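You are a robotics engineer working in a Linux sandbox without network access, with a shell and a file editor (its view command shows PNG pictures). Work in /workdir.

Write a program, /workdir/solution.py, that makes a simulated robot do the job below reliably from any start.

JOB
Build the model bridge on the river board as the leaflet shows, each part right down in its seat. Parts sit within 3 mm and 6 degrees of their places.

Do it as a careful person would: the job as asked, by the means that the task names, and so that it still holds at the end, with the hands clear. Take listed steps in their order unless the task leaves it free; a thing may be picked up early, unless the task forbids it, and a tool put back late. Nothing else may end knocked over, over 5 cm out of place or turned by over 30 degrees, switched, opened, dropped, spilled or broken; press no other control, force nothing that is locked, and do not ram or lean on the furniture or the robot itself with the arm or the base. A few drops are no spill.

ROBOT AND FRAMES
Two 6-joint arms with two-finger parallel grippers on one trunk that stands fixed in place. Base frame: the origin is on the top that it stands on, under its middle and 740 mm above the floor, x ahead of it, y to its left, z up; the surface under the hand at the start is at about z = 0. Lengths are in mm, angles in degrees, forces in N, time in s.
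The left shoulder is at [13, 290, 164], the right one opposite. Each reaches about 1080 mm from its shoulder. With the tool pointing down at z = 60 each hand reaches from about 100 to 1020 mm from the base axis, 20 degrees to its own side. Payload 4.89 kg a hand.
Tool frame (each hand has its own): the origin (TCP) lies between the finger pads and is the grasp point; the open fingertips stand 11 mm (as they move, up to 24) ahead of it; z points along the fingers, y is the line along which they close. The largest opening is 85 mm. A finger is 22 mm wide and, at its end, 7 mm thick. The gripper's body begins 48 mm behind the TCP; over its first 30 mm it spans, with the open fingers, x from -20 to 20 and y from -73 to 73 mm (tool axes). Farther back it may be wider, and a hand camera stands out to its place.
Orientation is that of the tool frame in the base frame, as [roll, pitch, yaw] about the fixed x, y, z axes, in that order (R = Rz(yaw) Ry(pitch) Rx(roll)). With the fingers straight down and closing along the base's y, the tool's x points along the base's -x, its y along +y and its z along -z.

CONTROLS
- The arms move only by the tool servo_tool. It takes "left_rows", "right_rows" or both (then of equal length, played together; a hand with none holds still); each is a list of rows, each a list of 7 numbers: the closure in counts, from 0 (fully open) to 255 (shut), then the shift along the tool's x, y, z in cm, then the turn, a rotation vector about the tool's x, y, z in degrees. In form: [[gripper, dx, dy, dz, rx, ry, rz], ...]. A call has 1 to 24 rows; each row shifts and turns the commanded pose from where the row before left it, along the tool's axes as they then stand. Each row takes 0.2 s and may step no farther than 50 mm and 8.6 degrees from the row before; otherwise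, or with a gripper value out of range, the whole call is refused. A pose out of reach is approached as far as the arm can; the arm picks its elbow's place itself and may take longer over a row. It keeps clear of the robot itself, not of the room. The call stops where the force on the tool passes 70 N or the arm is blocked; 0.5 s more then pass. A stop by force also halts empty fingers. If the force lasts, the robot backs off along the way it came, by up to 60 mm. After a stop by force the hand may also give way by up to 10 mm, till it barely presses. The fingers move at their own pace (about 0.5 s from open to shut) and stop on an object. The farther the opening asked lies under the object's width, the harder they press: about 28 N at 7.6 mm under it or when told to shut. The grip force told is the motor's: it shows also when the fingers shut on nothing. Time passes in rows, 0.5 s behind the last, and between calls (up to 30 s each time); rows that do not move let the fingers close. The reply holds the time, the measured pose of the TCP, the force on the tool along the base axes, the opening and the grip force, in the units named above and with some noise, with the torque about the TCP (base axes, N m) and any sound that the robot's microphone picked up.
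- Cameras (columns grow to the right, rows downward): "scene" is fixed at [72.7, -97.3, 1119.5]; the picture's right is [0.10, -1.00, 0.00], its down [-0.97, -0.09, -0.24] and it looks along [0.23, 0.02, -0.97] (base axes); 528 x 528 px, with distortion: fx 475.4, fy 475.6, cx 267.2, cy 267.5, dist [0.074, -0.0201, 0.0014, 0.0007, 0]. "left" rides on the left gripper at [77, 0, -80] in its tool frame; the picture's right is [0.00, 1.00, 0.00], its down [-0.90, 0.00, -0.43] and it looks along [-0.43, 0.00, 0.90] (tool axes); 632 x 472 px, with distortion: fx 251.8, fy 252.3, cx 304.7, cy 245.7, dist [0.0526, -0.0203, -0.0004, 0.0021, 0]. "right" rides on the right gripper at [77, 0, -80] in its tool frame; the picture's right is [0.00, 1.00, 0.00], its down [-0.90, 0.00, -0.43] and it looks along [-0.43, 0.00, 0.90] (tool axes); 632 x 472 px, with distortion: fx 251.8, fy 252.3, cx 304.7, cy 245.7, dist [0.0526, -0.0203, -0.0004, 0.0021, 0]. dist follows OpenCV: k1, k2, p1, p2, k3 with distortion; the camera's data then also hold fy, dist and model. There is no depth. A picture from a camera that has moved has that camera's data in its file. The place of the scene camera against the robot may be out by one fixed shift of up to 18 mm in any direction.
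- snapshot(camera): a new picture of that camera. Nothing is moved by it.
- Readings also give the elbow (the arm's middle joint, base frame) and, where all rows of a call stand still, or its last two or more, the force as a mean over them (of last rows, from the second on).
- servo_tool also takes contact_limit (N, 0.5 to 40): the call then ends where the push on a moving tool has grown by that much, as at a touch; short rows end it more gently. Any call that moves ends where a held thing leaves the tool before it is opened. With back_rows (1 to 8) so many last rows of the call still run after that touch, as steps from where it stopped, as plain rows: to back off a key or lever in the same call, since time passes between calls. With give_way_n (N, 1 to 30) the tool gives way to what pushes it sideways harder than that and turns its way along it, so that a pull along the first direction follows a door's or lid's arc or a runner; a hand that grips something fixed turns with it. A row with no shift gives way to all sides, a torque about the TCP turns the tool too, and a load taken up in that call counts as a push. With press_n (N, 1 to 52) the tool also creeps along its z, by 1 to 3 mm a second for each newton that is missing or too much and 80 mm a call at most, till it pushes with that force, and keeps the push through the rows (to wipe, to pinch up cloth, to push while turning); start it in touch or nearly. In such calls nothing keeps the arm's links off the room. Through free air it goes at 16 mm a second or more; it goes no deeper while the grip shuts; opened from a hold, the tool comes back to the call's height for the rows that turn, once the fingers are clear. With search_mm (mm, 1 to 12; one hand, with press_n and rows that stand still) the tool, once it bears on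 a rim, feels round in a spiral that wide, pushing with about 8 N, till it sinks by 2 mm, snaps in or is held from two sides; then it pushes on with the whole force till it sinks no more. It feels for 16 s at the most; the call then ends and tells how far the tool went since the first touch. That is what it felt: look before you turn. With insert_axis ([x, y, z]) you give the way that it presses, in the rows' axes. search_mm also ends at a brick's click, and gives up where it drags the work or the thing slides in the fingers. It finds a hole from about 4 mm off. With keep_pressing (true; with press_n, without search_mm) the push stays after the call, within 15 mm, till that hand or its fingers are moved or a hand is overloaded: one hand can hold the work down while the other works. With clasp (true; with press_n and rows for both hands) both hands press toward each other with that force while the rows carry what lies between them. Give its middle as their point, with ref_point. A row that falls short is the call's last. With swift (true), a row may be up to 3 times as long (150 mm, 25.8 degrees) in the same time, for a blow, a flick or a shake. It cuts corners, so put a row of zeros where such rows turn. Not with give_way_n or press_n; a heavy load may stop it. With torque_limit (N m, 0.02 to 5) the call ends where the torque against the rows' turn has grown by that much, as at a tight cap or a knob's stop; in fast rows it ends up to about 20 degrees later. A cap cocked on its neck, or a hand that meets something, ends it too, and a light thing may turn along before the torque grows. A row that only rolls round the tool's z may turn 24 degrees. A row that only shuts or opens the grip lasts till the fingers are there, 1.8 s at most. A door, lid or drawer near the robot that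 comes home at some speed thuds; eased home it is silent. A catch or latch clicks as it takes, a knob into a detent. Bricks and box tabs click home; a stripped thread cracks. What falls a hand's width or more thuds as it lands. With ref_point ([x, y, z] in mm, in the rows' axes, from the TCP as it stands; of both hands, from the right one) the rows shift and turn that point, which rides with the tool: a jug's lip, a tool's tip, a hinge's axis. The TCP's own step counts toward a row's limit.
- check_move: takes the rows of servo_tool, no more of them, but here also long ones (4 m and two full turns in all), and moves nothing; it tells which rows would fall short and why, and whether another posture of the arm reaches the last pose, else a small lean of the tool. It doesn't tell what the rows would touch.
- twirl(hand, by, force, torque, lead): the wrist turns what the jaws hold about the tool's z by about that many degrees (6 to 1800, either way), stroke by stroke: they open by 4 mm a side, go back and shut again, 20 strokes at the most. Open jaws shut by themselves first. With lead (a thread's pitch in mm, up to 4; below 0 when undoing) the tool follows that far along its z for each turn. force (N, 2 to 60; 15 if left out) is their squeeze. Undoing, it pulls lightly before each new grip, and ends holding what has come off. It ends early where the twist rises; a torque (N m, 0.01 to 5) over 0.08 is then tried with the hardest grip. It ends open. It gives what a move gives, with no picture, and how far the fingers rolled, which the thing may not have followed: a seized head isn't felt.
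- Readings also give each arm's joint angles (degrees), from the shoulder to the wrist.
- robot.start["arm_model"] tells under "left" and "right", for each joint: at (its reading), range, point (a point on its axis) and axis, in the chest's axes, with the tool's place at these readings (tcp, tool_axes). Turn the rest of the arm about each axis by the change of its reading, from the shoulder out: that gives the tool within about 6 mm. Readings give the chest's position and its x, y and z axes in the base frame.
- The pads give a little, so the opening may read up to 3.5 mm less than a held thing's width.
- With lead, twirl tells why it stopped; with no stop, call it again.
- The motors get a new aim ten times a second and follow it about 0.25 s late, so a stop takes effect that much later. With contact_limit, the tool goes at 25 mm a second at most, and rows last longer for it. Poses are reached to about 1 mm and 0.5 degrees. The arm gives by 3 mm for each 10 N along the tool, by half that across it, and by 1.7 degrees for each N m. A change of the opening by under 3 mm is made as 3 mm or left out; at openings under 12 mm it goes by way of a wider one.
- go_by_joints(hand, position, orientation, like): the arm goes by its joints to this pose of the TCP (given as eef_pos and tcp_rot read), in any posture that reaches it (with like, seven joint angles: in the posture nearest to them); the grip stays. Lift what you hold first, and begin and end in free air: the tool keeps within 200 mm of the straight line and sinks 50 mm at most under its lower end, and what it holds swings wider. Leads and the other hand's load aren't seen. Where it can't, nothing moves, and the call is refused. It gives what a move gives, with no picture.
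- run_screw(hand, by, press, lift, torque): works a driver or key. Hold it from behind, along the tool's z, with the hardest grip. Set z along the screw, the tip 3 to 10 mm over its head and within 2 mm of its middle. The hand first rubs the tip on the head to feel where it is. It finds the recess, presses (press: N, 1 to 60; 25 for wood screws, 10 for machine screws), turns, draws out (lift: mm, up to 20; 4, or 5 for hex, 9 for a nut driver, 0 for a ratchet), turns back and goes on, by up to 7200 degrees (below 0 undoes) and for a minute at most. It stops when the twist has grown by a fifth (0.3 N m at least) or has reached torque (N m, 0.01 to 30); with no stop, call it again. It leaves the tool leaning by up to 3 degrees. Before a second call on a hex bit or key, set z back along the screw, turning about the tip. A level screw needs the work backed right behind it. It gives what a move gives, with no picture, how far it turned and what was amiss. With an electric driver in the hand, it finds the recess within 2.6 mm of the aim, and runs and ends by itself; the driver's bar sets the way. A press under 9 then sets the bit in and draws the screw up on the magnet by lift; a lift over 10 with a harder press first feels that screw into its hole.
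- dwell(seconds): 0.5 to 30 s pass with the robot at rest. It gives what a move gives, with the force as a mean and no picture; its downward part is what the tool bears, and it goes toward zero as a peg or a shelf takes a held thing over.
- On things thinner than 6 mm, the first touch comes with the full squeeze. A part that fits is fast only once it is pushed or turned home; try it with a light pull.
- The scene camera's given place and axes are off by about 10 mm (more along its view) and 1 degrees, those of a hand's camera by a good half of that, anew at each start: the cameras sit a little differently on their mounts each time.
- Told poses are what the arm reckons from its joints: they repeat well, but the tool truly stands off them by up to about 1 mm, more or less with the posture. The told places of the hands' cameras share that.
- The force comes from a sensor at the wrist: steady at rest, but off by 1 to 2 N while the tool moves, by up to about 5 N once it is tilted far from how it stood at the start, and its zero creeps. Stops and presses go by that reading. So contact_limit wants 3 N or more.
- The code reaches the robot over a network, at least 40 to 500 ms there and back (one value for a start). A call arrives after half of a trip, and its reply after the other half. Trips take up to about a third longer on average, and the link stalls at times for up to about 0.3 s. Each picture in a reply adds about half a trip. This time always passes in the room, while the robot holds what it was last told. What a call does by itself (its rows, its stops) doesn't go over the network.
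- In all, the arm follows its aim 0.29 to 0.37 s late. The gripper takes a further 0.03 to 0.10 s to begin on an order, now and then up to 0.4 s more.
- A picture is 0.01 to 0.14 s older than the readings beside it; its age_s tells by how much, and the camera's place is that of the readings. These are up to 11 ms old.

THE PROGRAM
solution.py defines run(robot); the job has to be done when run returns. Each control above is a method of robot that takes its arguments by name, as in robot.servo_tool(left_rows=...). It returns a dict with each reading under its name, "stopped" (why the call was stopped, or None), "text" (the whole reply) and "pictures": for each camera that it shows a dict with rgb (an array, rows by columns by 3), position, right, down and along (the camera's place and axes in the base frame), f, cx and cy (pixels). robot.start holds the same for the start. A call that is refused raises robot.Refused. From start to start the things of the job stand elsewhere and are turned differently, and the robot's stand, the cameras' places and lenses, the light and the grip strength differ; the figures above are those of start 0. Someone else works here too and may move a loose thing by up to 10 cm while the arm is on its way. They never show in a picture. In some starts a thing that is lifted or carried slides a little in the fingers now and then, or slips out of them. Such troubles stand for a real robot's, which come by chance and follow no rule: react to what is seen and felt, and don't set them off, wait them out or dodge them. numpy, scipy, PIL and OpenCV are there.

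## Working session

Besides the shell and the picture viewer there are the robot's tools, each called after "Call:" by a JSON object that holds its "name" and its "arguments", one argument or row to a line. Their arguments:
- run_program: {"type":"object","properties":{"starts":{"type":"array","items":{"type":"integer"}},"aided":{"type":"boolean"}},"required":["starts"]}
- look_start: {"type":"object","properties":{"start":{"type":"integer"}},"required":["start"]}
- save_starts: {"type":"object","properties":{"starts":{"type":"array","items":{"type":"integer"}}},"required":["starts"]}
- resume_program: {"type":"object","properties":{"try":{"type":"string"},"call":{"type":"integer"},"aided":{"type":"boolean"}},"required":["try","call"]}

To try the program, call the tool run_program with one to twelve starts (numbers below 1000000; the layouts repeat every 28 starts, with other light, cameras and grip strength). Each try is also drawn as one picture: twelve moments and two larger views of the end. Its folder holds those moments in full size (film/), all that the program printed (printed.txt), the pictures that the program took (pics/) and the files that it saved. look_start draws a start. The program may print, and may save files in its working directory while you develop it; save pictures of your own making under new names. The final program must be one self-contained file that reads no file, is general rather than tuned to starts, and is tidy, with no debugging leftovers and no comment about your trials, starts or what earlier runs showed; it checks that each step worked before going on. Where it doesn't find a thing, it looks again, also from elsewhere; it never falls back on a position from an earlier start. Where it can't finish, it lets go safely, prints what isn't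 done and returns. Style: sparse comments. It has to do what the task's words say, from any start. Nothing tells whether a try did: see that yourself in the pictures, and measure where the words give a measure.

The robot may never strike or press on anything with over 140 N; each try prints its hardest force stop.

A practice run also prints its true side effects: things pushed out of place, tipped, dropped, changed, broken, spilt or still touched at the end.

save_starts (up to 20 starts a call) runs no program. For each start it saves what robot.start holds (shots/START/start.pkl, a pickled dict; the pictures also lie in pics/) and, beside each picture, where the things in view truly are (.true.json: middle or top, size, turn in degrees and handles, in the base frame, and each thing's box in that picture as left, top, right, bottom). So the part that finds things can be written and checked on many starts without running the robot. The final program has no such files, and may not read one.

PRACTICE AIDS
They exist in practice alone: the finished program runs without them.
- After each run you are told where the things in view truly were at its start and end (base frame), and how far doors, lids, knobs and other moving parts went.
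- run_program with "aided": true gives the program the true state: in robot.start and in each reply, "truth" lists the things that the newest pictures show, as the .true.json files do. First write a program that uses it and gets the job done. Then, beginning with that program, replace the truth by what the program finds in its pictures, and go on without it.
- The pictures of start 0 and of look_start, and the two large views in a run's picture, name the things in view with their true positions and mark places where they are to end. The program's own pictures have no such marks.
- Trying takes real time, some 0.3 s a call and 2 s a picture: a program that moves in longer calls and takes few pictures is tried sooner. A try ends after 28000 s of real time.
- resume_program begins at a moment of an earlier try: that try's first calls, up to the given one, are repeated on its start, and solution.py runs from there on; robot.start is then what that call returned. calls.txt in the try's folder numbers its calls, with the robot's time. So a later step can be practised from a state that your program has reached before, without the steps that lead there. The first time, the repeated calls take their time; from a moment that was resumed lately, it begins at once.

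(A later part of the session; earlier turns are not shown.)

```bash
cd /workdir && cat src/e_motion.py src/f_grips.py src/g_room.py
```

```text
# ---------------------------------------------------------------- moving

class Setback(Exception):
    """A step did not work out. lost: the shape that has gone missing, and where it was last known to be."""

    def __init__(self, text, lost=None):
        super().__init__(text)
        self.lost = lost


class Load:
    """A part in a hand: its shape, its pose in the tool's frame, its width between the pads, and whether that pose is sure."""

    def __init__(self, shape, T, width, sure=True):
        self.shape, self.T, self.width, self.sure = shape, T, width, sure


def carried_cloud(load):
    if load:
        return np.r_[hand_cloud(load.width)[::4], apply(load.T, load.shape.cloud[::3]), apply(load.T, load.shape.hull.points)]
    return hand_cloud(85)[::4]


def rest_poses(hand):
    poses = []
    for angle, span, z in itertools.product((10, -15, 35, -40, 60, -80, -120, -160, 90, 120), (400, 300), (380, 500)):
        a = -SIDE[hand] * angle
        poses.append(tool(*(SHOULDER[hand] + apply(pose(yaw=a), [span, 0, 0]))[:2], z, a))
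    return [T for T, slack in zip(poses, Posture(hand, poses).slack()) if slack > 10]


def crossings(hand, A, B, wide):
    """Simple ways from A to B: straight, round the shoulder, and by a stop nearer to it or farther out."""
    for span, arc in itertools.product((None, 400, 520, 330)[:1 + 3 * wide], (False, True)):
        stops = [A, B]
        if span:
            half = sweep(hand, A, B, True)
            stops.insert(1, half[(len(half) - 1) // 2].copy())
            stops[1][:2, 3] = SHOULDER[hand][:2] + span * unit(stops[1][:2, 3] - SHOULDER[hand][:2])
        yield stops, arc


class Arms:
    """Plays paths on the arms and keeps track of the commanded poses."""

    def __init__(self, robot, room):
        self.robot, self.reading, self.room = robot, robot.start, room
        self.aim = {h: self.measured(h) for h in HANDS}
        self.doubt = dict.fromkeys(HANDS, 0.3)
        self.opening, self.load = dict.fromkeys(HANDS, 85), dict.fromkeys(HANDS)
        self.rests, self.link_room = {h: rest_poses(h) for h in HANDS}, 14.0

    def measured(self, hand):
        return pose(*self.reading[hand + "_eef_pos"], *self.reading[hand + "_tcp_rot"][::-1])

    def gap(self, hand):
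        return self.reading[hand + "_finger_gap"]

    def force(self, hand):
        return np.array(self.reading.get(hand + "_mean force") or self.reading[hand + "_wrist_force"], float)

    def rows(self, hand, poses):
        steps = [untwist(inv(a) @ b) * [0.1, 0.1, 0.1, 1, 1, 1] for a, b in zip([self.aim[hand]] + poses, poses)]
        return [[255 - 3 * self.opening[hand], *map(float, step)] for step in steps]

    def play(self, hand, poses=(), still=0, retreating=False, **options):
        """Runs through the poses; tells whether a touch ended the move."""
        path = [T for a, b in itertools.pairwise([self.aim[hand], *poses]) for T in between(a, b, 49, 8.5)]
        poses = path + [path[-1] if path else self.aim[hand]] * still
        for i in range(0, len(poses), 24):
            chunk, start, load = poses[i:i + 24], self.aim[hand], self.load[hand]
            try:
                self.reading = self.robot.servo_tool(**{hand + "_rows": self.rows(hand, chunk)}, **options)
            except self.robot.Refused as refusal:
                raise Setback(f"a move of the {hand} hand was refused: {refusal}") from None
            stop, end, reached = self.reading["stopped"] or "", chunk[-1], self.measured(hand)
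            touched = "as much as was asked" in stop
            if touched:
                way = unit(end[:3, 3] - start[:3, 3])
                self.aim[hand] = shifted(end, way * (way @ (reached - end)[:3, 3]))
            elif "press_n" in options:
                self.aim[hand], self.doubt[hand] = raised(reached, -0.36 * self.force(hand)[2]), 4.0
            elif stop or np.abs(untwist(inv(end) @ reached)).max() > 8:
                self.aim[hand], self.doubt[hand], stop = reached, 4.0, stop or "it fell short"
            else:
                self.aim[hand] = end
            if load and ("left the tool" in stop or self.gap(hand) < load.width - 4):
                self.load[hand] = None
                raise Setback(f"the {load.shape.name} slipped out of the {hand} hand", (load.shape, apply(reached @ load.T, load.shape.middle)))
            if touched:
                return True
            if stop:
                passed = [start] + chunk
                last = np.argmin([np.linalg.norm(untwist(inv(T) @ reached)) for T in passed])
                if not retreating:
                    self.play(hand, [passed[max(0, last - 1)]], retreating=True)
                raise Setback(f"the {hand} hand was stopped: {stop}")
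        if path and still and not options:
            # Resting poses scatter about the commanded one, so their running mean tells where that lies.
            gain = self.doubt[hand] / (self.doubt[hand] + 1)
            self.aim[hand] = self.aim[hand] @ twist(gain * untwist(inv(self.aim[hand]) @ self.measured(hand)))
            self.doubt[hand] = gain + 0.05
        return False

    def line(self, hand, goal, step=30.0, still=0, **options):
        return self.play(hand, between(self.aim[hand], goal, step), still, **options)

    def press(self, hand, force, poses=(), still=4):
        self.play(hand, poses, still, press_n=force, insert_axis=[float(v) for v in -self.aim[hand][2, :3]])

    def press_home(self, hand, force):
        for _ in range(4):
            self.press(hand, force)
            if self.force(hand)[2] > 0.7 * force:
                return

    def set_fingers(self, hand, opening):
        self.opening[hand] = min(85, opening)
        if opening:
            self.load[hand] = None
        self.play(hand, still=2)

    def grip(self, hand, width):
        """Shuts the fingers; on wide things by steps, since there the tips move forward as well and would strike."""
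        for opening in [width + 4, width - 3] * (width > 30) + [0]:
            self.set_fingers(hand, opening)

    def rise(self, hand, height):
        """Goes straight up to this height, or as far toward it as the arm can."""
        poses = [raised(self.aim[hand], dz) for dz in np.arange(0, height - self.aim[hand][2, 3] + 10, 20)]
        if len(poses) > 1:
            slack = Posture(hand, poses).slack()
            slack = np.minimum(slack, Posture(hand, poses).slack_to(Posture(OTHER[hand], self.aim[OTHER[hand]])))
            self.line(hand, poses[np.cumprod(slack >= min(0, slack[0] - 1)).sum() - 1], still=2)

    def reachable(self, hand, poses):
        spaced = [poses[i] for i in np.unique(np.linspace(0, len(poses) - 1, 25).round().astype(int)[1:])]
        try:
            return "fall short" not in self.robot.check_move(**{hand + "_rows": self.rows(hand, spaced)})["text"]
        except self.robot.Refused:
            return False

    def routes(self, hand, start, goal, load, solids):
        """Ways that rise, cross over and come down again, clear of the solids and of the arm itself. Loads stay low."""
        cloud, ends, clutter = carried_cloud(load), Posture(hand, [start, goal], load), [self.room.clutter]
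        low = [apply(T, cloud)[:, 2].min() for T in (start, goal)]
        slack = min(0.0, ends.slack().min() - 1)
        link_room = min(self.link_room, link_clearance(Posture(hand, start), solids + clutter)[0] - 2)
        margin = min(12.0, clearance(raised(start, max(0.0, 120 - low[0])), cloud, solids) - 5, clearance(goal, cloud, solids) - 1)

        def ways(level, plain):
            A, B = (raised(T, max(0.0, level - z)) for T, z in zip((start, goal), low))
            while B[2, 3] > goal[2, 3] and Posture(hand, B).bend[0] < 15 and np.linalg.norm((B - goal)[:2, 3]) < 80:
                B = shifted(B, 10 * unit((SHOULDER[hand] - B[:3, 3]) * [1, 1, 0]))
            ascent = between(start, A, 30) + [A] if A[2, 3] > start[2, 3] + 1 else []
            descent = [B] + between(B, goal, 35) if B[2, 3] > goal[2, 3] else []
            for stops, arc in crossings(hand, A, B, level >= 120) if plain else ((way, False) for way in detours(hand, A, B, load, slack)):
                onward = [T for a, b in itertools.pairwise(stops) for T in sweep(hand, a, b, arc)] + descent
                posture = Posture(hand, ascent + onward, load)
                if posture.slack().min() >= slack and np.abs(np.diff(posture.roll)).max(initial=0) < 90:
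                    if link_clearance(posture, solids + clutter).min() > link_room:
                        dense = [T for a, b in itertools.pairwise([A] + onward) for T in between(a, b, 16, 6)]
                        if clearance(dense, cloud, solids + clutter * (level < 120)) > margin:
                            yield ascent + onward

        found = False
        if link_clearance(Posture(hand, goal), solids + clutter)[0] > link_room:
            for level in [24, 42, 66, 98] * bool(load) + [120, 160, 220, 300]:
                for path in ways(level, True):
                    found = True
                    yield path
            if not found:
                yield from ways(150, False)

    def refuges(self, hand, coming):
        """Poses in which this arm would be clear of the other one's coming postures: the roomy ones first, the present one best."""
        slacks = [(min(p.slack_to(Posture(hand, T)).min() for p in coming), T) for T in [self.aim[hand]] + self.rests[hand]]
        return [T for slack, T in sorted(slacks, key=lambda pair: pair[0] < 30) if slack > 0]

    def make_way(self, hand, coming, polite=True):
        refuges = self.refuges(hand, coming)
        moves = (T is self.aim[hand] or not self.load[hand] and self.travel(hand, T, polite=polite) for T in refuges[:6])
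        return any(moves) or any(T is self.aim[hand] for T in refuges)

    def travel(self, hand, goal, then=(), polite=False):
        """Goes to the goal through free air; the poses in then, which are to follow, have to be open as well.

        A polite move leaves the other arm where it is."""
        other, then, load = OTHER[hand], list(then), self.load[hand]
        for i, path in enumerate(itertools.islice(self.routes(hand, self.aim[hand], goal, load, self.room.obstacles()), 12)):
            posture = Posture(hand, path + then, load)
            slack = posture.slack_to(Posture(other, self.aim[other]))
            if slack.min() < 30 and not polite and i < 3 and self.make_way(other, [posture]) or slack.min() > np.clip(slack[0] - 1, -8, 0):
                if self.reachable(hand, path + then):
                    self.play(hand, path, still=2)
                    return True
        return False
# ---------------------------------------------------------------- grips

# Holds for seating a part: heading of the hand, width, height of the fingertips, places along the pads, cost.
HOLDS = {PIER: [(90, 24, 12, (0,), 0), (0, 56, 12, (0,), 2)],
         DECK: [(0, 58, 2.5, (0, 20, -20, 40, -40), 0)],
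         TRUSS: [(0, 6, 44, (0, 21, -21, 40, -40), 0)],
         BEAM: [(90, 10, 4, (0,), 0)],
         RAMP: [(0, 44, 11.5, (14, 26, 38), 0)]}
# Holds from any side: a turn that takes y to the closing line, the width, and points midway between the pads.
ANY_HOLDS = {PIER: [(pose(yaw=90), 24, [(0, y, 17) for y in (0, 14, -14)]), (pose(), 56, [(0, 0, 17)])],
             DECK: [(pose(), 58, [(x, 0, 7) for x in (0, 40, -40, 75, -75)])],
             TRUSS: [(pose(roll=90), 72, [(x, 0, 36) for x in (21, -21, 45, -45)]),
                     (pose(), 6, [(0, 0, 54), (40, 0, 54), (-40, 0, 54), (0, 0, 14), (55, 0, 14), (-55, 0, 14)])],
             BEAM: [(pose(yaw=90), 10, [(0, y, 11) for y in (0, 16, -16)]), (pose(), 62, [(0, 0, 10)]), (pose(roll=90), 20, [(0, 0, 10)])],
             RAMP: [(pose(), 44, [(14, 0, 16), (36, 0, 22)]), (pose(roll=90, pitch=-10), 39, [(20, 0, 17.6)])]}
# How a part can be laid on the table, upright first.
LIES = {PIER: [pose(), pose(pitch=90), pose(pitch=-90), pose(roll=90), pose(roll=-90)],
        DECK: [pose(), pose(roll=180)],
        TRUSS: [pose(), pose(roll=90), pose(roll=-90)],
        BEAM: [pose(), pose(pitch=90), pose(pitch=-90)],
        RAMP: [pose(), pose(pitch=90)]}


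class Grip:
    """A way to hold a shape: the tool's pose in the shape's frame, and the width between the pads."""

    def __init__(self, T, width, cost):
        self.T, self.width, self.cost = T, width, cost
        self.tips = apply(T, box_points((-11, 11), (-width / 2 - 7, width / 2 + 7), (fingertip(width),)))


@functools.cache
def grips(shape):
    found = []
    for yaw, width, low, places, cost in HOLDS[shape]:
        for place, flip, tilt in itertools.product(places, (0, 180), (0, 10, -10, 20, -20, 30, -30, 40, -40)):
            z = low + 10 * np.cos(np.radians(tilt)) + 11 * abs(np.sin(np.radians(tilt)))
            T = pose(yaw=yaw) @ tool(place, 0, z, flip, tilt) @ pose(z=10 - fingertip(width))
            if clearance(T, hand_cloud(width + 6), shape.bodies) > 2:
                found.append(Grip(T, width, cost + (abs(place - places[0]) / 18) ** 1.5))
    return found


@functools.cache
def any_grips(shape):
    """Grips from all round, the cheaper the more of the pads bears on the part."""
    found = []
    for turn, width, points in ANY_HOLDS[shape]:
        pads = box_points((width / 2 - 1.5, 1.5 - width / 2), np.arange(-10, 11, 2), fingertip(width) - np.arange(0.75, 30, 1.5))[:, [1, 0, 2]]
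        offsets = [twist((aside, 0, depth - fingertip(width), 0, 0, 0)) for aside in (0, 4, -4, 8, -8) for depth in (9, 5, 2.2, 0, -2, -4.5)]
        for point, angle in itertools.product(points, range(0, 360, 15)):
            side = pose(*point) @ turn @ pose(pitch=angle)
            for T in side @ np.array(offsets):
                area = 3 * (shape.hull.distance(apply(T, pads)) < 0).reshape(2, -1).sum(1).min()
                if area > 45:
                    cost = 200 / area + np.linalg.norm(point - shape.middle) / 60
                    found += [Grip(T, width, cost), Grip(T @ np.diag([-1, -1, 1, 1]), width, cost)]
    return found


def tightness(room, ample):
    return np.where(room > 1.5, 4 * np.maximum(1 - room / ample, 0) ** 2, np.inf)


def stance_costs(hand, tools, solids):
    """For each pose of the tool, how awkward it is for the arm to come down to it."""
    tilt, span = np.degrees(np.arccos(np.clip(-tools[:, 2, 2], -1, 1))), np.linalg.norm((tools[:, :3, 3] - SHOULDER[hand])[:, :2], axis=1)
    slack = np.min([Posture(hand, backed(tools, distance)).slack() for distance in (-2, 30, 60, 110)], 0)
    costs = tightness(slack, 20) + (tilt / 20) ** 2 + span / 700
    able = costs < np.inf
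    costs[able] += tightness(link_clearance(Posture(hand, tools[able]), solids) - 14, 16)
    return costs


def usable(shape, T, holds):
    """The grips that come from above, more or less, and stay off what the shape rests on."""
    floor = shape.lowest(T) + 0.6 - T[2, 3]
    return [g for g in holds if T[2, :3] @ g.T[:3, 2] < -0.56 and (g.tips @ T[2, :3]).min() > floor]
< truncated lines 276-427 >
....index):
                    found += moved(member.bodies, thing.T @ T)
        return found

    def add(self, thing):
        self.things.append(thing)
        self.ground += list(apply(thing.T, thing.shape.hull.points))

    def remove(self, part):
        self.things.remove(part.thing)
        rest = [member for i, member in enumerate(part.thing.shape.members) if i != part.index]
        if rest:
            self.rack = joined("rack", rest)
            self.add(Thing(self.rack, part.thing.T))

    def set_built(self, built):
        self.built, self.site.shape = built, joined("bridge", [(BOARD, pose())] + built, 360)


class Scout:
    """Looks round with the hand cameras and keeps the knowledge of the room up to date."""

    def __init__(self, robot, room, arms):
        self.robot, self.room, self.arms = robot, room, arms
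        self.told = {h: inv(arms.measured(h)) @ told_place(robot.start["pictures"][h]) for h in HANDS}
        self.mounts, self.tints = {h: np.eye(4) for h in HANDS}, {h: [] for h in HANDS}
        self.lookouts = {h: lookouts(h, self.told[h]) for h in HANDS}
        self.looks, self.sightings, self.recent = np.zeros(len(CELLS)), [], []

    def hands(self):
        """The hands of which it is known how their cameras sit."""
        return [h for h in HANDS if sum(sighting[0] == h for sighting in self.sightings) >= 3]

    def look(self, hand):
        picture = self.robot.snapshot(camera=hand)["pictures"][hand]
        T, links = self.arms.measured(hand), list(zip(*MAST))
        for h in HANDS:
            posture = Posture(h, self.arms.measured(h))
            links += list(zip(posture.a[0], posture.b[0], LINK_RADII))[:5 if h == hand else None]
        gripper = [Solid(apply(T, piece)) for piece in gripper_pieces(self.arms.gap(hand))]
        view = View(picture, T @ self.told[hand], self.mounts[hand], self.tints[hand], gripper, links)
        view.hand, view.tool = hand, T
        REC.view(view)  # dev
        return view

    def survey_look(self, hand):
        view = self.look(hand)
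        self.recent = self.recent[-13:] + [view]
        uv, depth = view.project(CELLS)
        rays = CELLS - view.T[:3, 3]
        clear = cast(view.T[:3, 3], rays, bodies(t for t in self.room.everything() if t.shape.size[2] > 60))[0] > 0.97
        inside = sample(cv2.erode(view.free, np.ones((41, 41)), borderValue=0), uv) > 0.99
        self.looks += inside & clear & (depth > 0) & (np.linalg.norm(rays, axis=1) < SIGHT)
        return view

    def look_further(self, focus, width):
        """Takes a picture from where most can be seen of what has been seen least."""
        want = np.exp(-(np.linalg.norm(CELLS[:, :2] - focus[:2], axis=1) / width) ** 2) * 0.3 ** self.looks
        want[CELLS[:, 0] > (self.room.back() or 570)] = 0
        options = []
        for hand in HANDS:
            poses, shown = self.lookouts[hand]
            way = np.linalg.norm(poses[:, :3] - self.arms.aim[hand][:3], axis=1) @ [100, 100, 0, 1]
            options += [(cells @ want / (1 + d / 1500), hand, T, cells) for d, T, cells in zip(way, poses, shown)]
        obstacles = self.room.obstacles()
        options = (o for o in sorted(options, key=lambda o: -o[0]) if descent_room(o[2], 85, obstacles) > 20)
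        for _, hand, T, cells in itertools.islice(options, 12):
            self.looks += 0.5 * cells
            if self.arms.travel(hand, T):
                trace("lookout", hand, T[:3, 3], heading(T) + 180)  # dev
                return self.survey_look(hand)
        raise Setback("there is no way to a place to look from")

    def look_at(self, hand, places, z, yaw):
        """A picture of one of these places from about this height and heading, if the hand can get there."""
        obstacles = self.room.obstacles()
        poses = (pose(*place[:2], z, yaw + turn) @ tool(77 - (z + 80) * np.tan(np.radians(10 + tilt)), 0, 0, 0, tilt)
                 for turn, place, tilt in itertools.product((0, 25, -25), places, (0, 15)))
        poses = (T for T in poses if Posture(hand, T).slack()[0] > 8 and descent_room(T, 85, obstacles) > 20)
        if any(self.arms.travel(hand, T) for T in itertools.islice(poses, 3)):
            return self.survey_look(hand)

    def looks_round(self, place, heights):
        """Pictures of a place from several sides, with the nearer hand first."""
        hands = sorted(self.hands(), key=lambda h: np.linalg.norm(place - SHOULDER[h]))
        for z, hand, turn in itertools.product(heights, hands, (0, 70, -70, 130, -130)):
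            x, y, _ = place - SHOULDER[hand]
            view = self.look_at(hand, [place], z, np.degrees(np.arctan2(y, x)) + turn)
            if view:
                yield view

    def sight_board(self, view):
        """Adds a view of the bare board to those that tell how the cameras sit."""
        room = self.room
        fit = room.site and rough_board_fit(view, room.site.T, 130)
        if not fit:
            seeds = template(BOARD).seeds(view, view.free > 0)[:3]
            fits = (rough_board_fit(view, T, 190) for seed in seeds for T in template(BOARD).guesses([view], seed))
            fit = next(filter(None, fits), None)
            if not fit:
                trace("no board")  # dev
                return False
            self.sightings, room.site = [], Thing(BOARD, fit.T)
        self.sightings.append((view.hand, view.told, inv(view.T) @ fit.T, fit.covariance))
        mounts, room.site.T = calibrate(self.sightings, room.site.resting())
        self.mounts.update(mounts)
        for v in self.recent:
            v.T = v.told @ self.mounts[v.hand]
        trace("board", view.hand, fit.count, fit.support, room.site.T[:2, 3], heading(room.site.T), untwist(mounts[view.hand]))  # dev
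        return True

    def study_board(self, hand):
        """Looks at the board from several heights and sides."""
        good = 0
        for z, yaw in ((280, 0), (200, 90), (135, 0), (135, -60), (200, -90), (160, 45), (240, -45)):
            board = self.room.site.T
            places = apply(board, box_points((0, 70, -70, 140, -140), (0,), (0,)))
            view = good < 4 and self.look_at(hand, places, z, wrap(heading(board) + 90, 180) + SIDE[hand] * yaw)
            good += bool(view and self.sight_board(view))

    def unexplained(self, view, colour=None):
        """The part of a view that shows no known thing, or none of this colour."""
        known = self.room.everything()
        pieces = [s for s in solids(known) if s.colour in (colour, "any")] + bodies(self.room.leaflets()) if colour else bodies(known)
        return ~outline(view, pieces) & (view.free > 0)

    def backdrop(self, thing=None):
        return solids(t for t in self.room.others(thing) if t.shape is not LEAFLET)

    def find_leaflets(self, view):
        for seed in template(LEAFLET).seeds(view, self.unexplained(view))[:3]:
            if not any(np.linalg.norm(seed[:2] - t.T[:2, 3]) < 230 for t in self.room.leaflets()):
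                views = [v for v in self.recent if sample(v.free, v.project(seed[None])[0])[0] > 0.5][-5:] or [view]
                fit = template(LEAFLET).find(views, seed, np.arange(-15, 16, 5.0))
                if fit and fit.support > 0.45 and fit.colour > 0.3:
                    trace("leaflet", fit.T[:2, 3], fit.support, fit.colour, fit.seen)  # dev
                    self.room.things.append(Thing(LEAFLET, fit.T))

    def in_plain_sight(self, view, thing):
        points = apply(thing.T, (thing.shape.hull.points + thing.shape.middle) / 2)
        uv, depth = view.project(points)
        rays = points - view.T[:3, 3]
        hidden = cast(view.T[:3, 3], rays, bodies(self.room.others(thing)))[0] < 1
        return ((sample(view.free, uv) > 0.5) & (depth > 30) & ~hidden).mean() > 0.7 and np.linalg.norm(rays[0]) < SIGHT

    def confirm(self, view, thing):
        """Measures a thing's place anew; tells whether it is still about there."""
        shape, around = thing.shape, self.backdrop(thing)
        if thing.level is None:
            fit = template(shape).refit(thing.views + [view], thing.T, around)
        else:
            up, turn = thing.T[2, :3], min(5, 500 / shape.size.max())
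            fit = Fit([view], shape, thing.resting(), by_axis(up, 0.7, 5, 4, 0.25), around, by_axis(up, 0, 4, turn, 0))
        there = convincing(template(shape).judged([view], fit), 0.35)
        if not there and thing.level == 0 and lean(thing.T) < 10:
            trace("doubt", shape.name, fit.support, fit.colour, fit.seen, fit.count)  # dev
            fit = template(shape).find([view], thing.T[:3, 3])
            there = convincing(fit)
        if there:
            trace("confirm", shape.name, fit.support, fit.colour, fit.seen, fit.count, untwist(inv(thing.T) @ fit.T))  # dev
            thing.T = fit.T
        return there

    def locate(self, view, part):
        """Measures a part's place anew, or drops it if it is gone; a truss may have been pushed along its slot."""
        room, thing, members = self.room, part.thing, list(part.thing.shape.members)
        if not self.confirm(view, thing):
            room.things.remove(thing)
        elif len(members) > 1:
            around = self.backdrop(thing) + moved(joined("rest", members[:part.index] + members[part.index + 1:]).solids, thing.T)
            fit = strongest(Fit([view], TRUSS, T, (6, 0.7, 0.5, 0.7, 0.3, 0.4), around, (6, 0, 0, 0, 0, 0)) for T in TRUSS.slides(part.T, 0.36))
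            trace(" slot", fit.support, fit.count, untwist(inv(part.T) @ fit.T))  # dev
            if fit.support < 0.5:
                room.remove(part)
            elif TRUSS.apart(fit.T, part.T) > 3:
                members[part.index] = TRUSS, inv(thing.T) @ fit.T
                thing.shape = room.rack = joined("rack", members)

    def digest(self, view, but=None):
        """Drops the things that a view shows to be gone, and adds the upright ones that are new in it, but for one shape."""
        room = self.room
        for thing in list(room.things):
            if thing.shape is not LEAFLET and self.in_plain_sight(view, thing):
                colour = template(thing.shape).agreement([view], thing.T)[0]
                if colour < 0.3 and not self.confirm(view, thing) and colour < 0.15:
                    trace("gone", thing.shape.name, thing.T[:2, 3], colour)  # dev
                    room.things.remove(thing)
        racks = [room.rack] * (room.missing(TRUSS) and all(t.shape is not room.rack for t in room.things))
        for shape in racks + [shape for shape in (DECK, RAMP, BEAM, PIER) if room.open_seats(shape) and shape is not but]:
            for seed in template(shape).seeds(view, self.unexplained(view)):
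                fit = template(shape).find([view], seed)
                if convincing(fit) and clearance(fit.T, np.r_[shape.cloud, [shape.middle]], room.obstacles()) > -3:
                    trace("found", shape.name, fit.T[:2, 3], heading(fit.T), fit.support, fit.colour, fit.seen)  # dev
                    room.add(Thing(shape, fit.T))

    def carve(self, view):
        room = self.room
        room.clutter.carve(view, self.unexplained(view), outline(view, bodies(room.leaflets())), bodies(room.parts(*SEATS)))

    def take_in(self, view):
        self.digest(view)
        self.carve(view)

    def explore(self):
        """Finds the board, learns from it how the cameras sit, and looks round for the parts."""
        room = self.room
        for hand in HANDS:
            self.arms.rise(hand, 325)
        if not any(self.sight_board(self.look_further(np.array([220.0, 0.0]), 500)) for _ in range(12)):
            raise Setback("the river board was not found")
        for _ in range(4):
            self.find_leaflets(self.recent[-1])
            if room.back():
                break
            self.look_further(room.site.T[:3, 3] + [280, 0, 0], 200)
        for hand in HANDS:
            self.study_board(hand)
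        if not self.hands():
            raise Setback("the river board was not seen well enough")
        room.things = []
        for action, view in itertools.product((self.find_leaflets, self.digest, self.carve), self.recent):
            action(view)
        for _ in range(10):
            if room.missing(*SEATS):
                view = self.look_further(room.site.T[:3, 3], 450)
                self.find_leaflets(view)
                self.take_in(view)

    def examine(self, shape, view, seed):
        """Looks closely at a patch of colour; if it is a part of this shape, whichever way up, that is added."""
        room, views = self.room, [view, *itertools.islice(self.looks_round(seed, (180, 250)), 3)]
        guesses = template(shape).tumbled_guesses(views, view.T[:3, 3], seed) + template(shape).guesses(views, seed)
        guesses += [T for T in room.site.T @ np.array(room.open_seats(shape)) if np.linalg.norm((T[:3, 3] - seed)[:2]) < 120]
        fit = template(shape).find_tumbled(views, guesses, self.backdrop())
        if fit: trace("examined", shape.name, seed, len(views), fit.support, fit.colour, fit.seen, untwist(fit.T))  # dev
        if convincing(fit) and all(np.linalg.norm(apply(fit.T, shape.middle) - part.middle) > 12 for part in room.parts(shape)):
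            level = next((z for z in (0.0, BOARD.size[2]) if shape.apart(fit.T, shape.laid(fit.T, z)) < 3), None)
            room.add(Thing(shape, fit.T, level, views[1:] if level is None else ()))

    def hunt(self, shape, place):
        """Looks for missing parts of a shape, first closely round a place and then ever more widely."""
        self.looks[:], tried = 0, []
        wider = (self.look_further(place, width) for width in (150, 200, 300, 300, 450, 450, 450, 600))
        for view in itertools.chain(itertools.islice(self.looks_round(place, (260,)), 2), wider):
            self.digest(view, shape)
            colours = [COLOURS[template(shape).main]] + ["wood"] * (shape in (DECK, RAMP))
            seeds = [seed for colour in colours for seed in template(shape).seeds(view, self.unexplained(view, colour), colour)]
            seeds = (seed for seed in sorted(seeds, key=lambda seed: np.linalg.norm(seed - place))
                     if all(np.linalg.norm(seed - old) > 35 for old in tried))
            for seed in itertools.islice(seeds, 2):
                if self.room.missing(shape):
                    tried.append(seed)
                    self.examine(shape, view, seed)
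            if not self.room.missing(shape):
                return

    def find_board_again(self, hand):
        """Looks from higher up for the board, which has been moved."""
        site, load = self.room.site, self.arms.load[hand]
        self.arms.rise(hand, 300)
        view = self.look(hand)
        if load:
            view.hide(moved(load.shape.solids, view.tool @ load.T))
        fit = template(site.shape).find([view], site.T[:3, 3], heading(site.T) + np.arange(-45, 46, 5.0))
        if fit and fit.support > 0.5:
            site.T = fit.T
```

```bash
cd /workdir && sed -n 70,82p src/f_grips.py; sed -n 1,150p src/g_room.py
```

```text
    able = costs < np.inf
    costs[able] += tightness(link_clearance(Posture(hand, tools[able]), solids) - 14, 16)
    return costs


def usable(shape, T, holds):
    """The grips that come from above, more or less, and stay off what the shape rests on."""
    floor = shape.lowest(T) + 0.6 - T[2, 3]
    return [g for g in holds if T[2, :3] @ g.T[:3, 2] < -0.56 and (g.tips @ T[2, :3]).min() > floor]


def descent_room(T, gap, solids):
    return clearance([backed(T, distance) for distance in (3, 12, 25, 45, 70)], hand_cloud(gap), solids)
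# ---------------------------------------------------------------- knowing the room

CELLS = box_points(np.arange(-160, 681, 40), np.arange(-960, 961, 40), (0,))
SIGHT = 520.0


class Thing:
    """What stands and moves as one: a loose part, the holder with its trusses, the board with what is built.

    level: the height that it lies square on; with None it is propped up, and views are those that showed how."""

    def __init__(self, shape, T, level=0.0, views=()):
        self.shape, self.T, self.level, self.views = shape, T, level, list(views)

    def resting(self):
        return self.shape.laid(self.T, self.level)


class Part:
    """One member of a thing."""

    def __init__(self, thing, index=0):
        self.thing, self.index, self.shape = thing, index, thing.shape.members[index][0]

    @property
    def T(self):
        return self.thing.T @ self.thing.shape.members[self.index][1]

    @property
    def middle(self):
        return apply(self.T, self.shape.middle)


class Clutter:
    """Coloured things that are no part of the kit, carved out of space by the views in which bare table shows."""
    STEP = np.array([12.0, 12.0, 24.0])
    points = np.array([[0.0, -960.0, 4.0], [696.0, 960.0, 148.0]])

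    def __init__(self):
        self.voxels = np.stack(np.meshgrid(*map(np.arange, self.points[0], self.points[1] + 1, self.STEP), indexing="ij"), -1)
        self.suspect, self.empty = np.zeros((2, *self.voxels.shape[:3]), bool)
        self.empty[..., -2:] = True
        self.tinted = np.zeros(self.voxels.shape[:2], bool)
        self.gaps = np.full(self.empty.shape, 99.0)

    def carve(self, view, unexplained, screened, parts):
        """Colour next to a part may be just its glow on the table, so clutter needs a footing farther off."""
        for body in parts:
            self.tinted |= body.distance(self.voxels[:, :, 0]) < 30
        foreign = ((np.linalg.norm(view.chroma, axis=2) > 0.17) & (view.light > -1.2) & unexplained).astype(np.uint8)
        foreign = cv2.dilate(cv2.morphologyEx(foreign, cv2.MORPH_OPEN, np.ones((5, 5))), np.ones((9, 9)))
        uv, depth = view.project(self.voxels)
        seen = (depth > 50) & (depth < 600) & (sample(view.free * ~screened, uv) > 0.99)
        hit = sample(foreign, uv) > 0
        self.suspect |= seen & hit
        self.empty |= seen & ~hit
        filled = self.suspect & ~self.empty
        filled &= ndimage.binary_dilation(ndimage.binary_opening(filled[..., 0] & ~self.tinted, np.ones((2, 2))), iterations=5)[..., None]
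        self.gaps = ndimage.distance_transform_edt(~filled, self.STEP) - 8 if filled.any() else self.gaps * 0 + 99

    def distance(self, points):
        inside = np.clip(points, *self.points)
        gaps = ndimage.map_coordinates(self.gaps, np.moveaxis((inside - self.points[0]) / self.STEP, -1, 0), order=1, mode="nearest")
        return gaps + np.linalg.norm(points - inside, axis=-1)


def bodies(things):
    return [body for thing in things for body in moved(thing.shape.bodies, thing.T)]


def solids(things):
    return [solid for thing in things for solid in moved(thing.shape.solids, thing.T)]


def outline(view, pieces):
    mask = np.zeros(view.free.shape, np.uint8)
    for piece in pieces:
        view.cover(mask, piece.points, 1)
    return cv2.dilate(mask, np.ones((7, 7))) > 0


def convincing(fit, support=0.46):
    """Edges and colours have to agree; glare may wash the colours out, and then the edges must be the clearer."""
    return (fit is not None and fit.seen > 0.6 and fit.colour > 0.1 and fit.support > support
            and fit.support + 0.5 * min(fit.colour, 0.65) > 0.68)


def rough_board_fit(view, guess, least):
    """The board's pose as a camera sees it that may sit well off its told place."""
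    fit = Fit([view], BOARD, guess, (10, 10, 10, 1, 1, 3), search=(12, 12, 0, 0, 0, 2))
    fit = Fit([view], BOARD, fit.T, (10, 10, 10, 1, 1, 3), search=(4, 4, 14, 0, 0, 0))
    fit = Fit([view], BOARD, fit.T, (20, 20, 20, 3, 3, 3), search=(4, 4, 4, 0, 0, 0))
    return fit if fit.support > 0.6 and fit.count > least else None


def lookouts(hand, camera):
    """High poses of a hand that don't swing the shoulder out ahead, and which cells of the table each of them shows."""
    poses = np.array([tool(x, -SIDE[hand] * y, 325, yaw, tilt) for x, y, yaw, tilt in itertools.product(
        (0, 130, 260, 390), range(0, 781, 130), range(-120, 181, 60), (0, 20))])
    posture = Posture(hand, poses)
    good, shown = (posture.slack() > 10) & (-SIDE[hand] * posture.pan < 70), []
    for T, a, b in zip(poses[good] @ camera, posture.a[good], posture.b[good]):
        x, y, z = apply(inv(T), CELLS).T
        seen = (np.abs(x) < 1.05 * z) & (y > -0.85 * z) & (y < np.maximum(0.15 * z, np.abs(x) - 0.3 * z))
        seen &= np.sqrt(x * x + y * y + z * z) < SIGHT
        gaps = segment_gap(T[:3, 3], CELLS[seen, None], np.r_[a[:5], MAST[0]], np.r_[b[:5], MAST[1]])
        seen[seen] = (gaps > np.r_[LINK_RADII[:5], MAST[2]] + 20).all(1)
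        shown.append(seen)
    return poses[good], np.array(shown, np.float32)


class Room:
    """What is known to stand where."""

    def __init__(self):
        self.site, self.built, self.things, self.rack = None, [], [], RACK
        self.clutter, self.ground = Clutter(), []

    def everything(self):
        return self.things + [self.site] * (self.site is not None)

    def others(self, thing):
        return [t for t in self.everything() if t is not thing]

    def leaflets(self):
        return [t for t in self.things if t.shape is LEAFLET]

    def parts(self, *shapes):
        return [Part(t, i) for t in self.things for i, (member, _) in enumerate(t.shape.members) if member in shapes]

    def open_seats(self, shape):
        return [seat for seat in SEATS[shape] if not any(seat is T for _, T in self.built)]

    def missing(self, *shapes):
        return any(len(self.parts(shape)) < len(self.open_seats(shape)) for shape in shapes)

    def back(self):
        """Where the wall behind the leaflet begins, if that has been found."""
        return min((t.T[0, 3] + 115 for t in self.leaflets() if abs(t.T[1, 3] - self.site.T[1, 3]) < 350), default=None)

    def obstacles(self, but=None):
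        """Solids to keep clear of, but for one part; until the leaflet is found, all the space where it might stand."""
        x, back = self.site.T[0, 3] if self.site else 0.0, self.back()
        walls = [(back, 2000)] if back else [(max(570, x + 330), 2000), (max(350, x + 130), 270)]
        found = [TABLE] + [block((near, 2000), (-2000, 2000), (0, height), "any") for near, height in walls]
        for thing in self.everything():
            for i, (member, T) in enumerate(thing.shape.members):
                if not but or (thing, i) != (but.thing, but.index):
                    found += moved(member.bodies, thing.T @ T)
        return found
```

```bash
cd /workdir && cat src/h_plan.py
```

```text
# ---------------------------------------------------------------- planning

HOVER = 60.0


class Move:
    """Which hand takes which part how, and where it puts it: into a seat, or else onto the table."""

    def __init__(self, cost, hand, part, grip, target, seat=None):
        self.cost, self.hand, self.part, self.grip, self.target, self.seat = cost, hand, part, grip, target, seat
        self.opening, self.course = None, None

    def pick(self):
        return self.part.T @ self.grip.T

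    def load(self):
        return Load(self.part.shape, inv(self.grip.T), self.grip.width)

    def stops(self, load, source, room, around):
        """Where the carrying may end: next to a seat, so that the part doesn't hide it."""
        goal = self.target @ inv(load.T)
        if self.seat is None:
            yield raised(goal, 28)
            return
        cloud, above = carried_cloud(load), raised(goal, DEPTHS[load.shape] + 35)
        nearer, outward = -np.sign(goal[:2, 1] @ (goal - source)[:2, 3]), unit(room.site.T[:3, :2] @ self.seat[:2, 3])
        for out, side in itertools.product((0, 20), (55 * nearer, -55 * nearer, 0)):
            aside = shifted(above, side * goal[:3, 1] + out * outward)
            if clearance(between(above, aside, 10), cloud, around) > 1.5 and clearance(aside, cloud, around) > 13:
                if Posture(self.hand, aside, load).slack()[0] > 3:
                    yield aside


def ranked(moves, surcharge):
    """The moves, cheapest first; the surcharge is slow to reckon and is added only as far as needed."""
    ready = []
    for move in sorted((m for m in moves if m.cost < np.inf), key=lambda m: m.cost):
        while ready and ready[0].cost <= move.cost:
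            yield ready.pop(0)
        move.cost += surcharge(move)
        if move.cost < np.inf:
            bisect.insort(ready, move, key=lambda m: m.cost)
    yield from ready


def varied(moves, most):
    """For each hand the first few moves that differ in its direction or in the way that the part is to lie."""
    kinds = {hand: set() for hand in HANDS}
    for move in moves:
        kind = tuple(np.round(np.r_[2 * move.pick()[:3, 2], move.pick()[:3, 0], move.target[2, :3]]))
        if kind not in kinds[move.hand] and len(kinds[move.hand]) < most:
            kinds[move.hand].add(kind)
            yield move
        if all(len(seen) == most for seen in kinds.values()):
            return


class Planner:
    """Chooses the next move."""

    def __init__(self, room, arms, scout):
        self.room, self.arms, self.scout, self.failures = room, arms, scout, []

    def note_failure(self, move):
        self.failures.append((move.hand, move.grip, move.part.middle))

    def takes(self, part, holds, around):
        """For each hand, the grips that it can take a part with, and what each costs."""
        holds = usable(part.shape, part.T, holds)
        for hand in self.scout.hands() if holds else ():
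            costs = stance_costs(hand, part.T @ np.array([grip.T for grip in holds]), around) + [grip.cost for grip in holds]
            for failed_hand, failed, place in self.failures:
                if failed_hand == hand and np.linalg.norm(place - part.middle) < 20:
                    costs += [1.5 + 4 * (np.abs(grip.T - failed.T)[:3, :3].max() < 0.3) for grip in holds]
            if (costs < np.inf).any():
                yield hand, [grip for grip, cost in zip(holds, costs) if cost < np.inf], costs[costs < np.inf]

    def room_to_take(self, move, around):
        """Sets how wide the fingers open, and tells what the want of room costs."""
        wide, narrow = (min(85, move.grip.width + play) for play in (20, 10))
        costs = {gap: tightness(descent_room(move.pick(), gap, around), 10) + (gap < wide) for gap in (wide, narrow)}
        move.opening = min(costs, key=costs.get)
        return costs[move.opening] + np.clip(4 - 0.4 * clearance(move.pick(), hand_cloud(move.opening), [self.room.clutter]), 0, 6)

    def room_to_put(self, move, around):
        return tightness(descent_room(move.target @ move.grip.T, min(85, move.grip.width + 8), around), 6)

    def targets(self, shape, seat):
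        return [self.room.site.T @ seat @ pose(yaw=turn) for turn in range(0, 360, shape.period)]

    def seatings(self, part, seat, around):
        """Moves that take a part straight to this seat, the easiest first."""
        moves, shape = [], part.shape
        for (hand, holds, costs), target in itertools.product(self.takes(part, grips(shape), around), self.targets(shape, seat)):
            way = np.linalg.norm((target - part.T)[:2, 3]) / 1000 + abs(wrap(heading(target) - heading(part.T))) / 300
            costs = costs + stance_costs(hand, target @ np.array([grip.T for grip in holds]), around) + way
            moves += [Move(cost, hand, part, grip, target, seat) for cost, grip in zip(costs, holds)]
        return ranked(moves, lambda move: self.room_to_put(move, around) + self.room_to_take(move, around))

    def charted(self, move):
        """Whether there is a way all along for a move, which the other arm can keep out of."""
        hand, load, pick, around = move.hand, move.load(), move.pick(), self.room.obstacles(move.part)
        lifted = raised(pick, 24)
        carry = next((path for stop in itertools.islice(move.stops(load, lifted, self.room, around), 2)
                      for path in self.arms.routes(hand, lifted, stop, load, around)), None)
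        go = carry and next(self.arms.routes(hand, self.arms.aim[hand], backed(pick, HOVER), None, self.room.obstacles()), None)
        if go:
            move.course = [Posture(hand, go + [pick]), Posture(hand, carry + [move.target @ move.grip.T], load)]
        trace("  chart", move.part.shape.name, hand, move.cost, bool(carry), bool(go), bool(go) and len(self.arms.refuges(OTHER[hand], move.course)))  # dev
        return bool(go and self.arms.refuges(OTHER[hand], move.course))

    def is_clear(self, shape, seat, but):
        loose = bodies(thing for thing in self.room.things if thing is not but.thing)
        return clearance([raised(self.room.site.T @ seat, z) for z in (0, 20)], shape.cloud, loose) > 1

    def direct(self, shape):
        """The best move to a seat, with an eye to what it leaves for the other parts of the shape."""
        parts, seats = self.room.parts(shape), self.room.open_seats(shape)
        options, costs = {}, np.full((max(len(parts), len(seats)),) * 2, 30.0)
        for (i, part), (j, seat) in itertools.product(enumerate(parts), enumerate(seats)):
            moves = self.seatings(part, seat, self.room.obstacles(part))
            best = next(moves, None)
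            if best and self.is_clear(shape, seat, part):
                options[i, j], costs[i, j] = itertools.chain([best], moves), best.cost

        def outlook(pair):
            rest = np.delete(np.delete(costs, pair[0], 0), pair[1], 1)
            return 1.01 * costs[pair] + rest[linear_sum_assignment(rest)].sum() - 30 * (parts[pair[0]].thing.level != 0)

        return next((move for pair in sorted(options, key=outlook) for move in varied(options[pair], 4) if self.charted(move)), None)

    def spots(self, around):
        """Free places on the part of the table where things are known to have stood."""
        ground = Solid(np.r_[self.room.ground, apply(self.room.site.T, BOARD.hull.points), 50 * UP[None]] * [1, 1, 1e3] - [0, 0, 1e3])
        free = np.min([solid.distance(CELLS + 10 * UP) for solid in around + [self.room.clutter] if solid is not TABLE], 0)
        robot = np.min([np.linalg.norm((CELLS - base)[:, :2], axis=1) for base in (*SHOULDER.values(), 0)], 0)
        return CELLS[(ground.distance(CELLS) < 0) & (free > 45) & (robot > 170)]

    def onward_costs(self, shape, places, around):
        """For each of these upright poses, how hard it would be to take the part on from there to the open seats."""
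        holds, costs = grips(shape), []
        for seat in self.room.open_seats(shape):
            best = np.full(len(places), 30.0)
            for hand, target in itertools.product(self.scout.hands(), self.targets(shape, seat)):
                stances = stance_costs(hand, target @ np.array([grip.T for grip in holds]), around)
                moves = [Move(cost + grip.cost, hand, None, grip, target) for cost, grip in zip(stances, holds)]
                for move in itertools.islice(ranked(moves, lambda move: self.room_to_put(move, around)), 2):
                    best = np.minimum(best, move.cost + stance_costs(hand, places @ move.grip.T, around))
            costs.append(best)
        return np.mean(costs, 0)

    def set_downs(self, take, around, later):
        """Ways to end a move with the part on the table, lying as its target does; if upright, where it can go on from."""
        shape, grip, upright = take.part.shape, take.grip, lean(take.target) < 1
        grid = np.array([(x, y, yaw) for x, y, _ in self.spots(around + later) for yaw in range(0, 360, 30)]).reshape(-1, 3)
        targets = twists(grid * [1, 1, 0], grid * UP) @ take.target
        costs = take.cost + stance_costs(take.hand, targets @ grip.T, around)
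        costs += sum(np.linalg.norm(grid[:, :2] - T[:2, 3], axis=1) for T in (take.part.T, self.room.site.T)) / 500
        targets, costs = targets[costs < np.inf], costs[costs < np.inf]
        if upright and len(targets):
            costs += self.onward_costs(shape, targets, around + later)

        def surcharge(move):
            free = clearance(move.target, shape.cloud, [s for s in around + later + [self.room.clutter] if s is not TABLE])
            cost = tightness(free - 12, 28) + self.room_to_put(move, around)
            if upright and cost < np.inf:
                laid = Part(Thing(shape, move.target))
                ways = [next(self.seatings(laid, seat, around + later), None) for seat in self.room.open_seats(shape)]
                cost += 10 * ways.count(None) if any(ways) else np.inf
            return cost

        best = np.argsort(costs)[:60]
        for move in ranked([Move(costs[i], take.hand, take.part, grip, targets[i]) for i in best], surcharge):
            move.opening = take.opening
            yield move

    def lies(self, cost, hand, part, grip):
        """The ways in which the part can be laid down out of this grip; it is best upright, and worst as it lay."""
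        for lie in (part.shape.laid(T, 0.0) for T in LIES[part.shape][:1 if lean(part.T) < 20 else None]):
            T = lie @ grip.T
            if usable(part.shape, lie, [grip]) and apply(T, hand_cloud(grip.width))[:, 2].min() > 0.5:
                amiss = 0 if lean(lie) < 1 else 25 + 15 * (lie[2, :3] @ part.T[2, :3] > 0.9)
                yield Move(cost + amiss + (lean(T @ FINGERS_DOWN) / 20) ** 2, hand, part, grip, lie)

    def shift(self, part, later):
        """A move that stands a part up, or lays it where it is easier to take; later: solids that will be there by then."""
        around, holds = self.room.obstacles(part), grips(part.shape) + any_grips(part.shape)
        takes = [move for hand, fitting, costs in self.takes(part, holds, around) for grip, cost in zip(fitting, costs)
                 for move in self.lies(cost, hand, part, grip)]
        for take in varied(ranked(takes, lambda move: self.room_to_take(move, around)), 5):
            trace("  take", part.shape.name, take.hand, take.cost, take.pick()[:3, 2], take.target[2, :3])  # dev
            for move in itertools.islice(self.set_downs(take, around, later), 2):
                if self.charted(move):
                    return move

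    def rising(self, shapes):
        """The solids that the steps of these shapes have yet to add to the bridge."""
        return bodies(Thing(shape, self.room.site.T @ seat) for shape in shapes for seat in self.room.open_seats(shape))

    def take_cost(self, part, around):
        moves = [Move(cost, hand, part, grip, None) for hand, holds, costs in self.takes(part, grips(part.shape), around)
                 for grip, cost in zip(holds, costs)]
        return next((move.cost for move in ranked(moves, lambda move: self.room_to_take(move, around))), np.inf)

    def next_move(self, shape):
        """First what this step would put out of reach is fetched; then a part is seated, or it or its neighbours shifted."""
        room, order = self.room, list(SEATS)

        def shift(part):
            return self.shift(part, self.rising(order[:order.index(part.shape)]))

        for part in room.parts(*order[order.index(shape) + 1:]):
            around = room.obstacles(part)
            if self.take_cost(part, around + self.rising([shape])) > self.take_cost(part, around) + 4 and (move := shift(part)):
                return move
        own = room.parts(shape)
        near = [part for part in room.parts(*order) if part.shape not in (shape, TRUSS)
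                and (part.thing.level != 0 or any(clearance(p.T, shape.cloud, bodies([part.thing])) < 35 for p in own))]
        return self.direct(shape) or next(filter(None, map(shift, own + near)), None)
```

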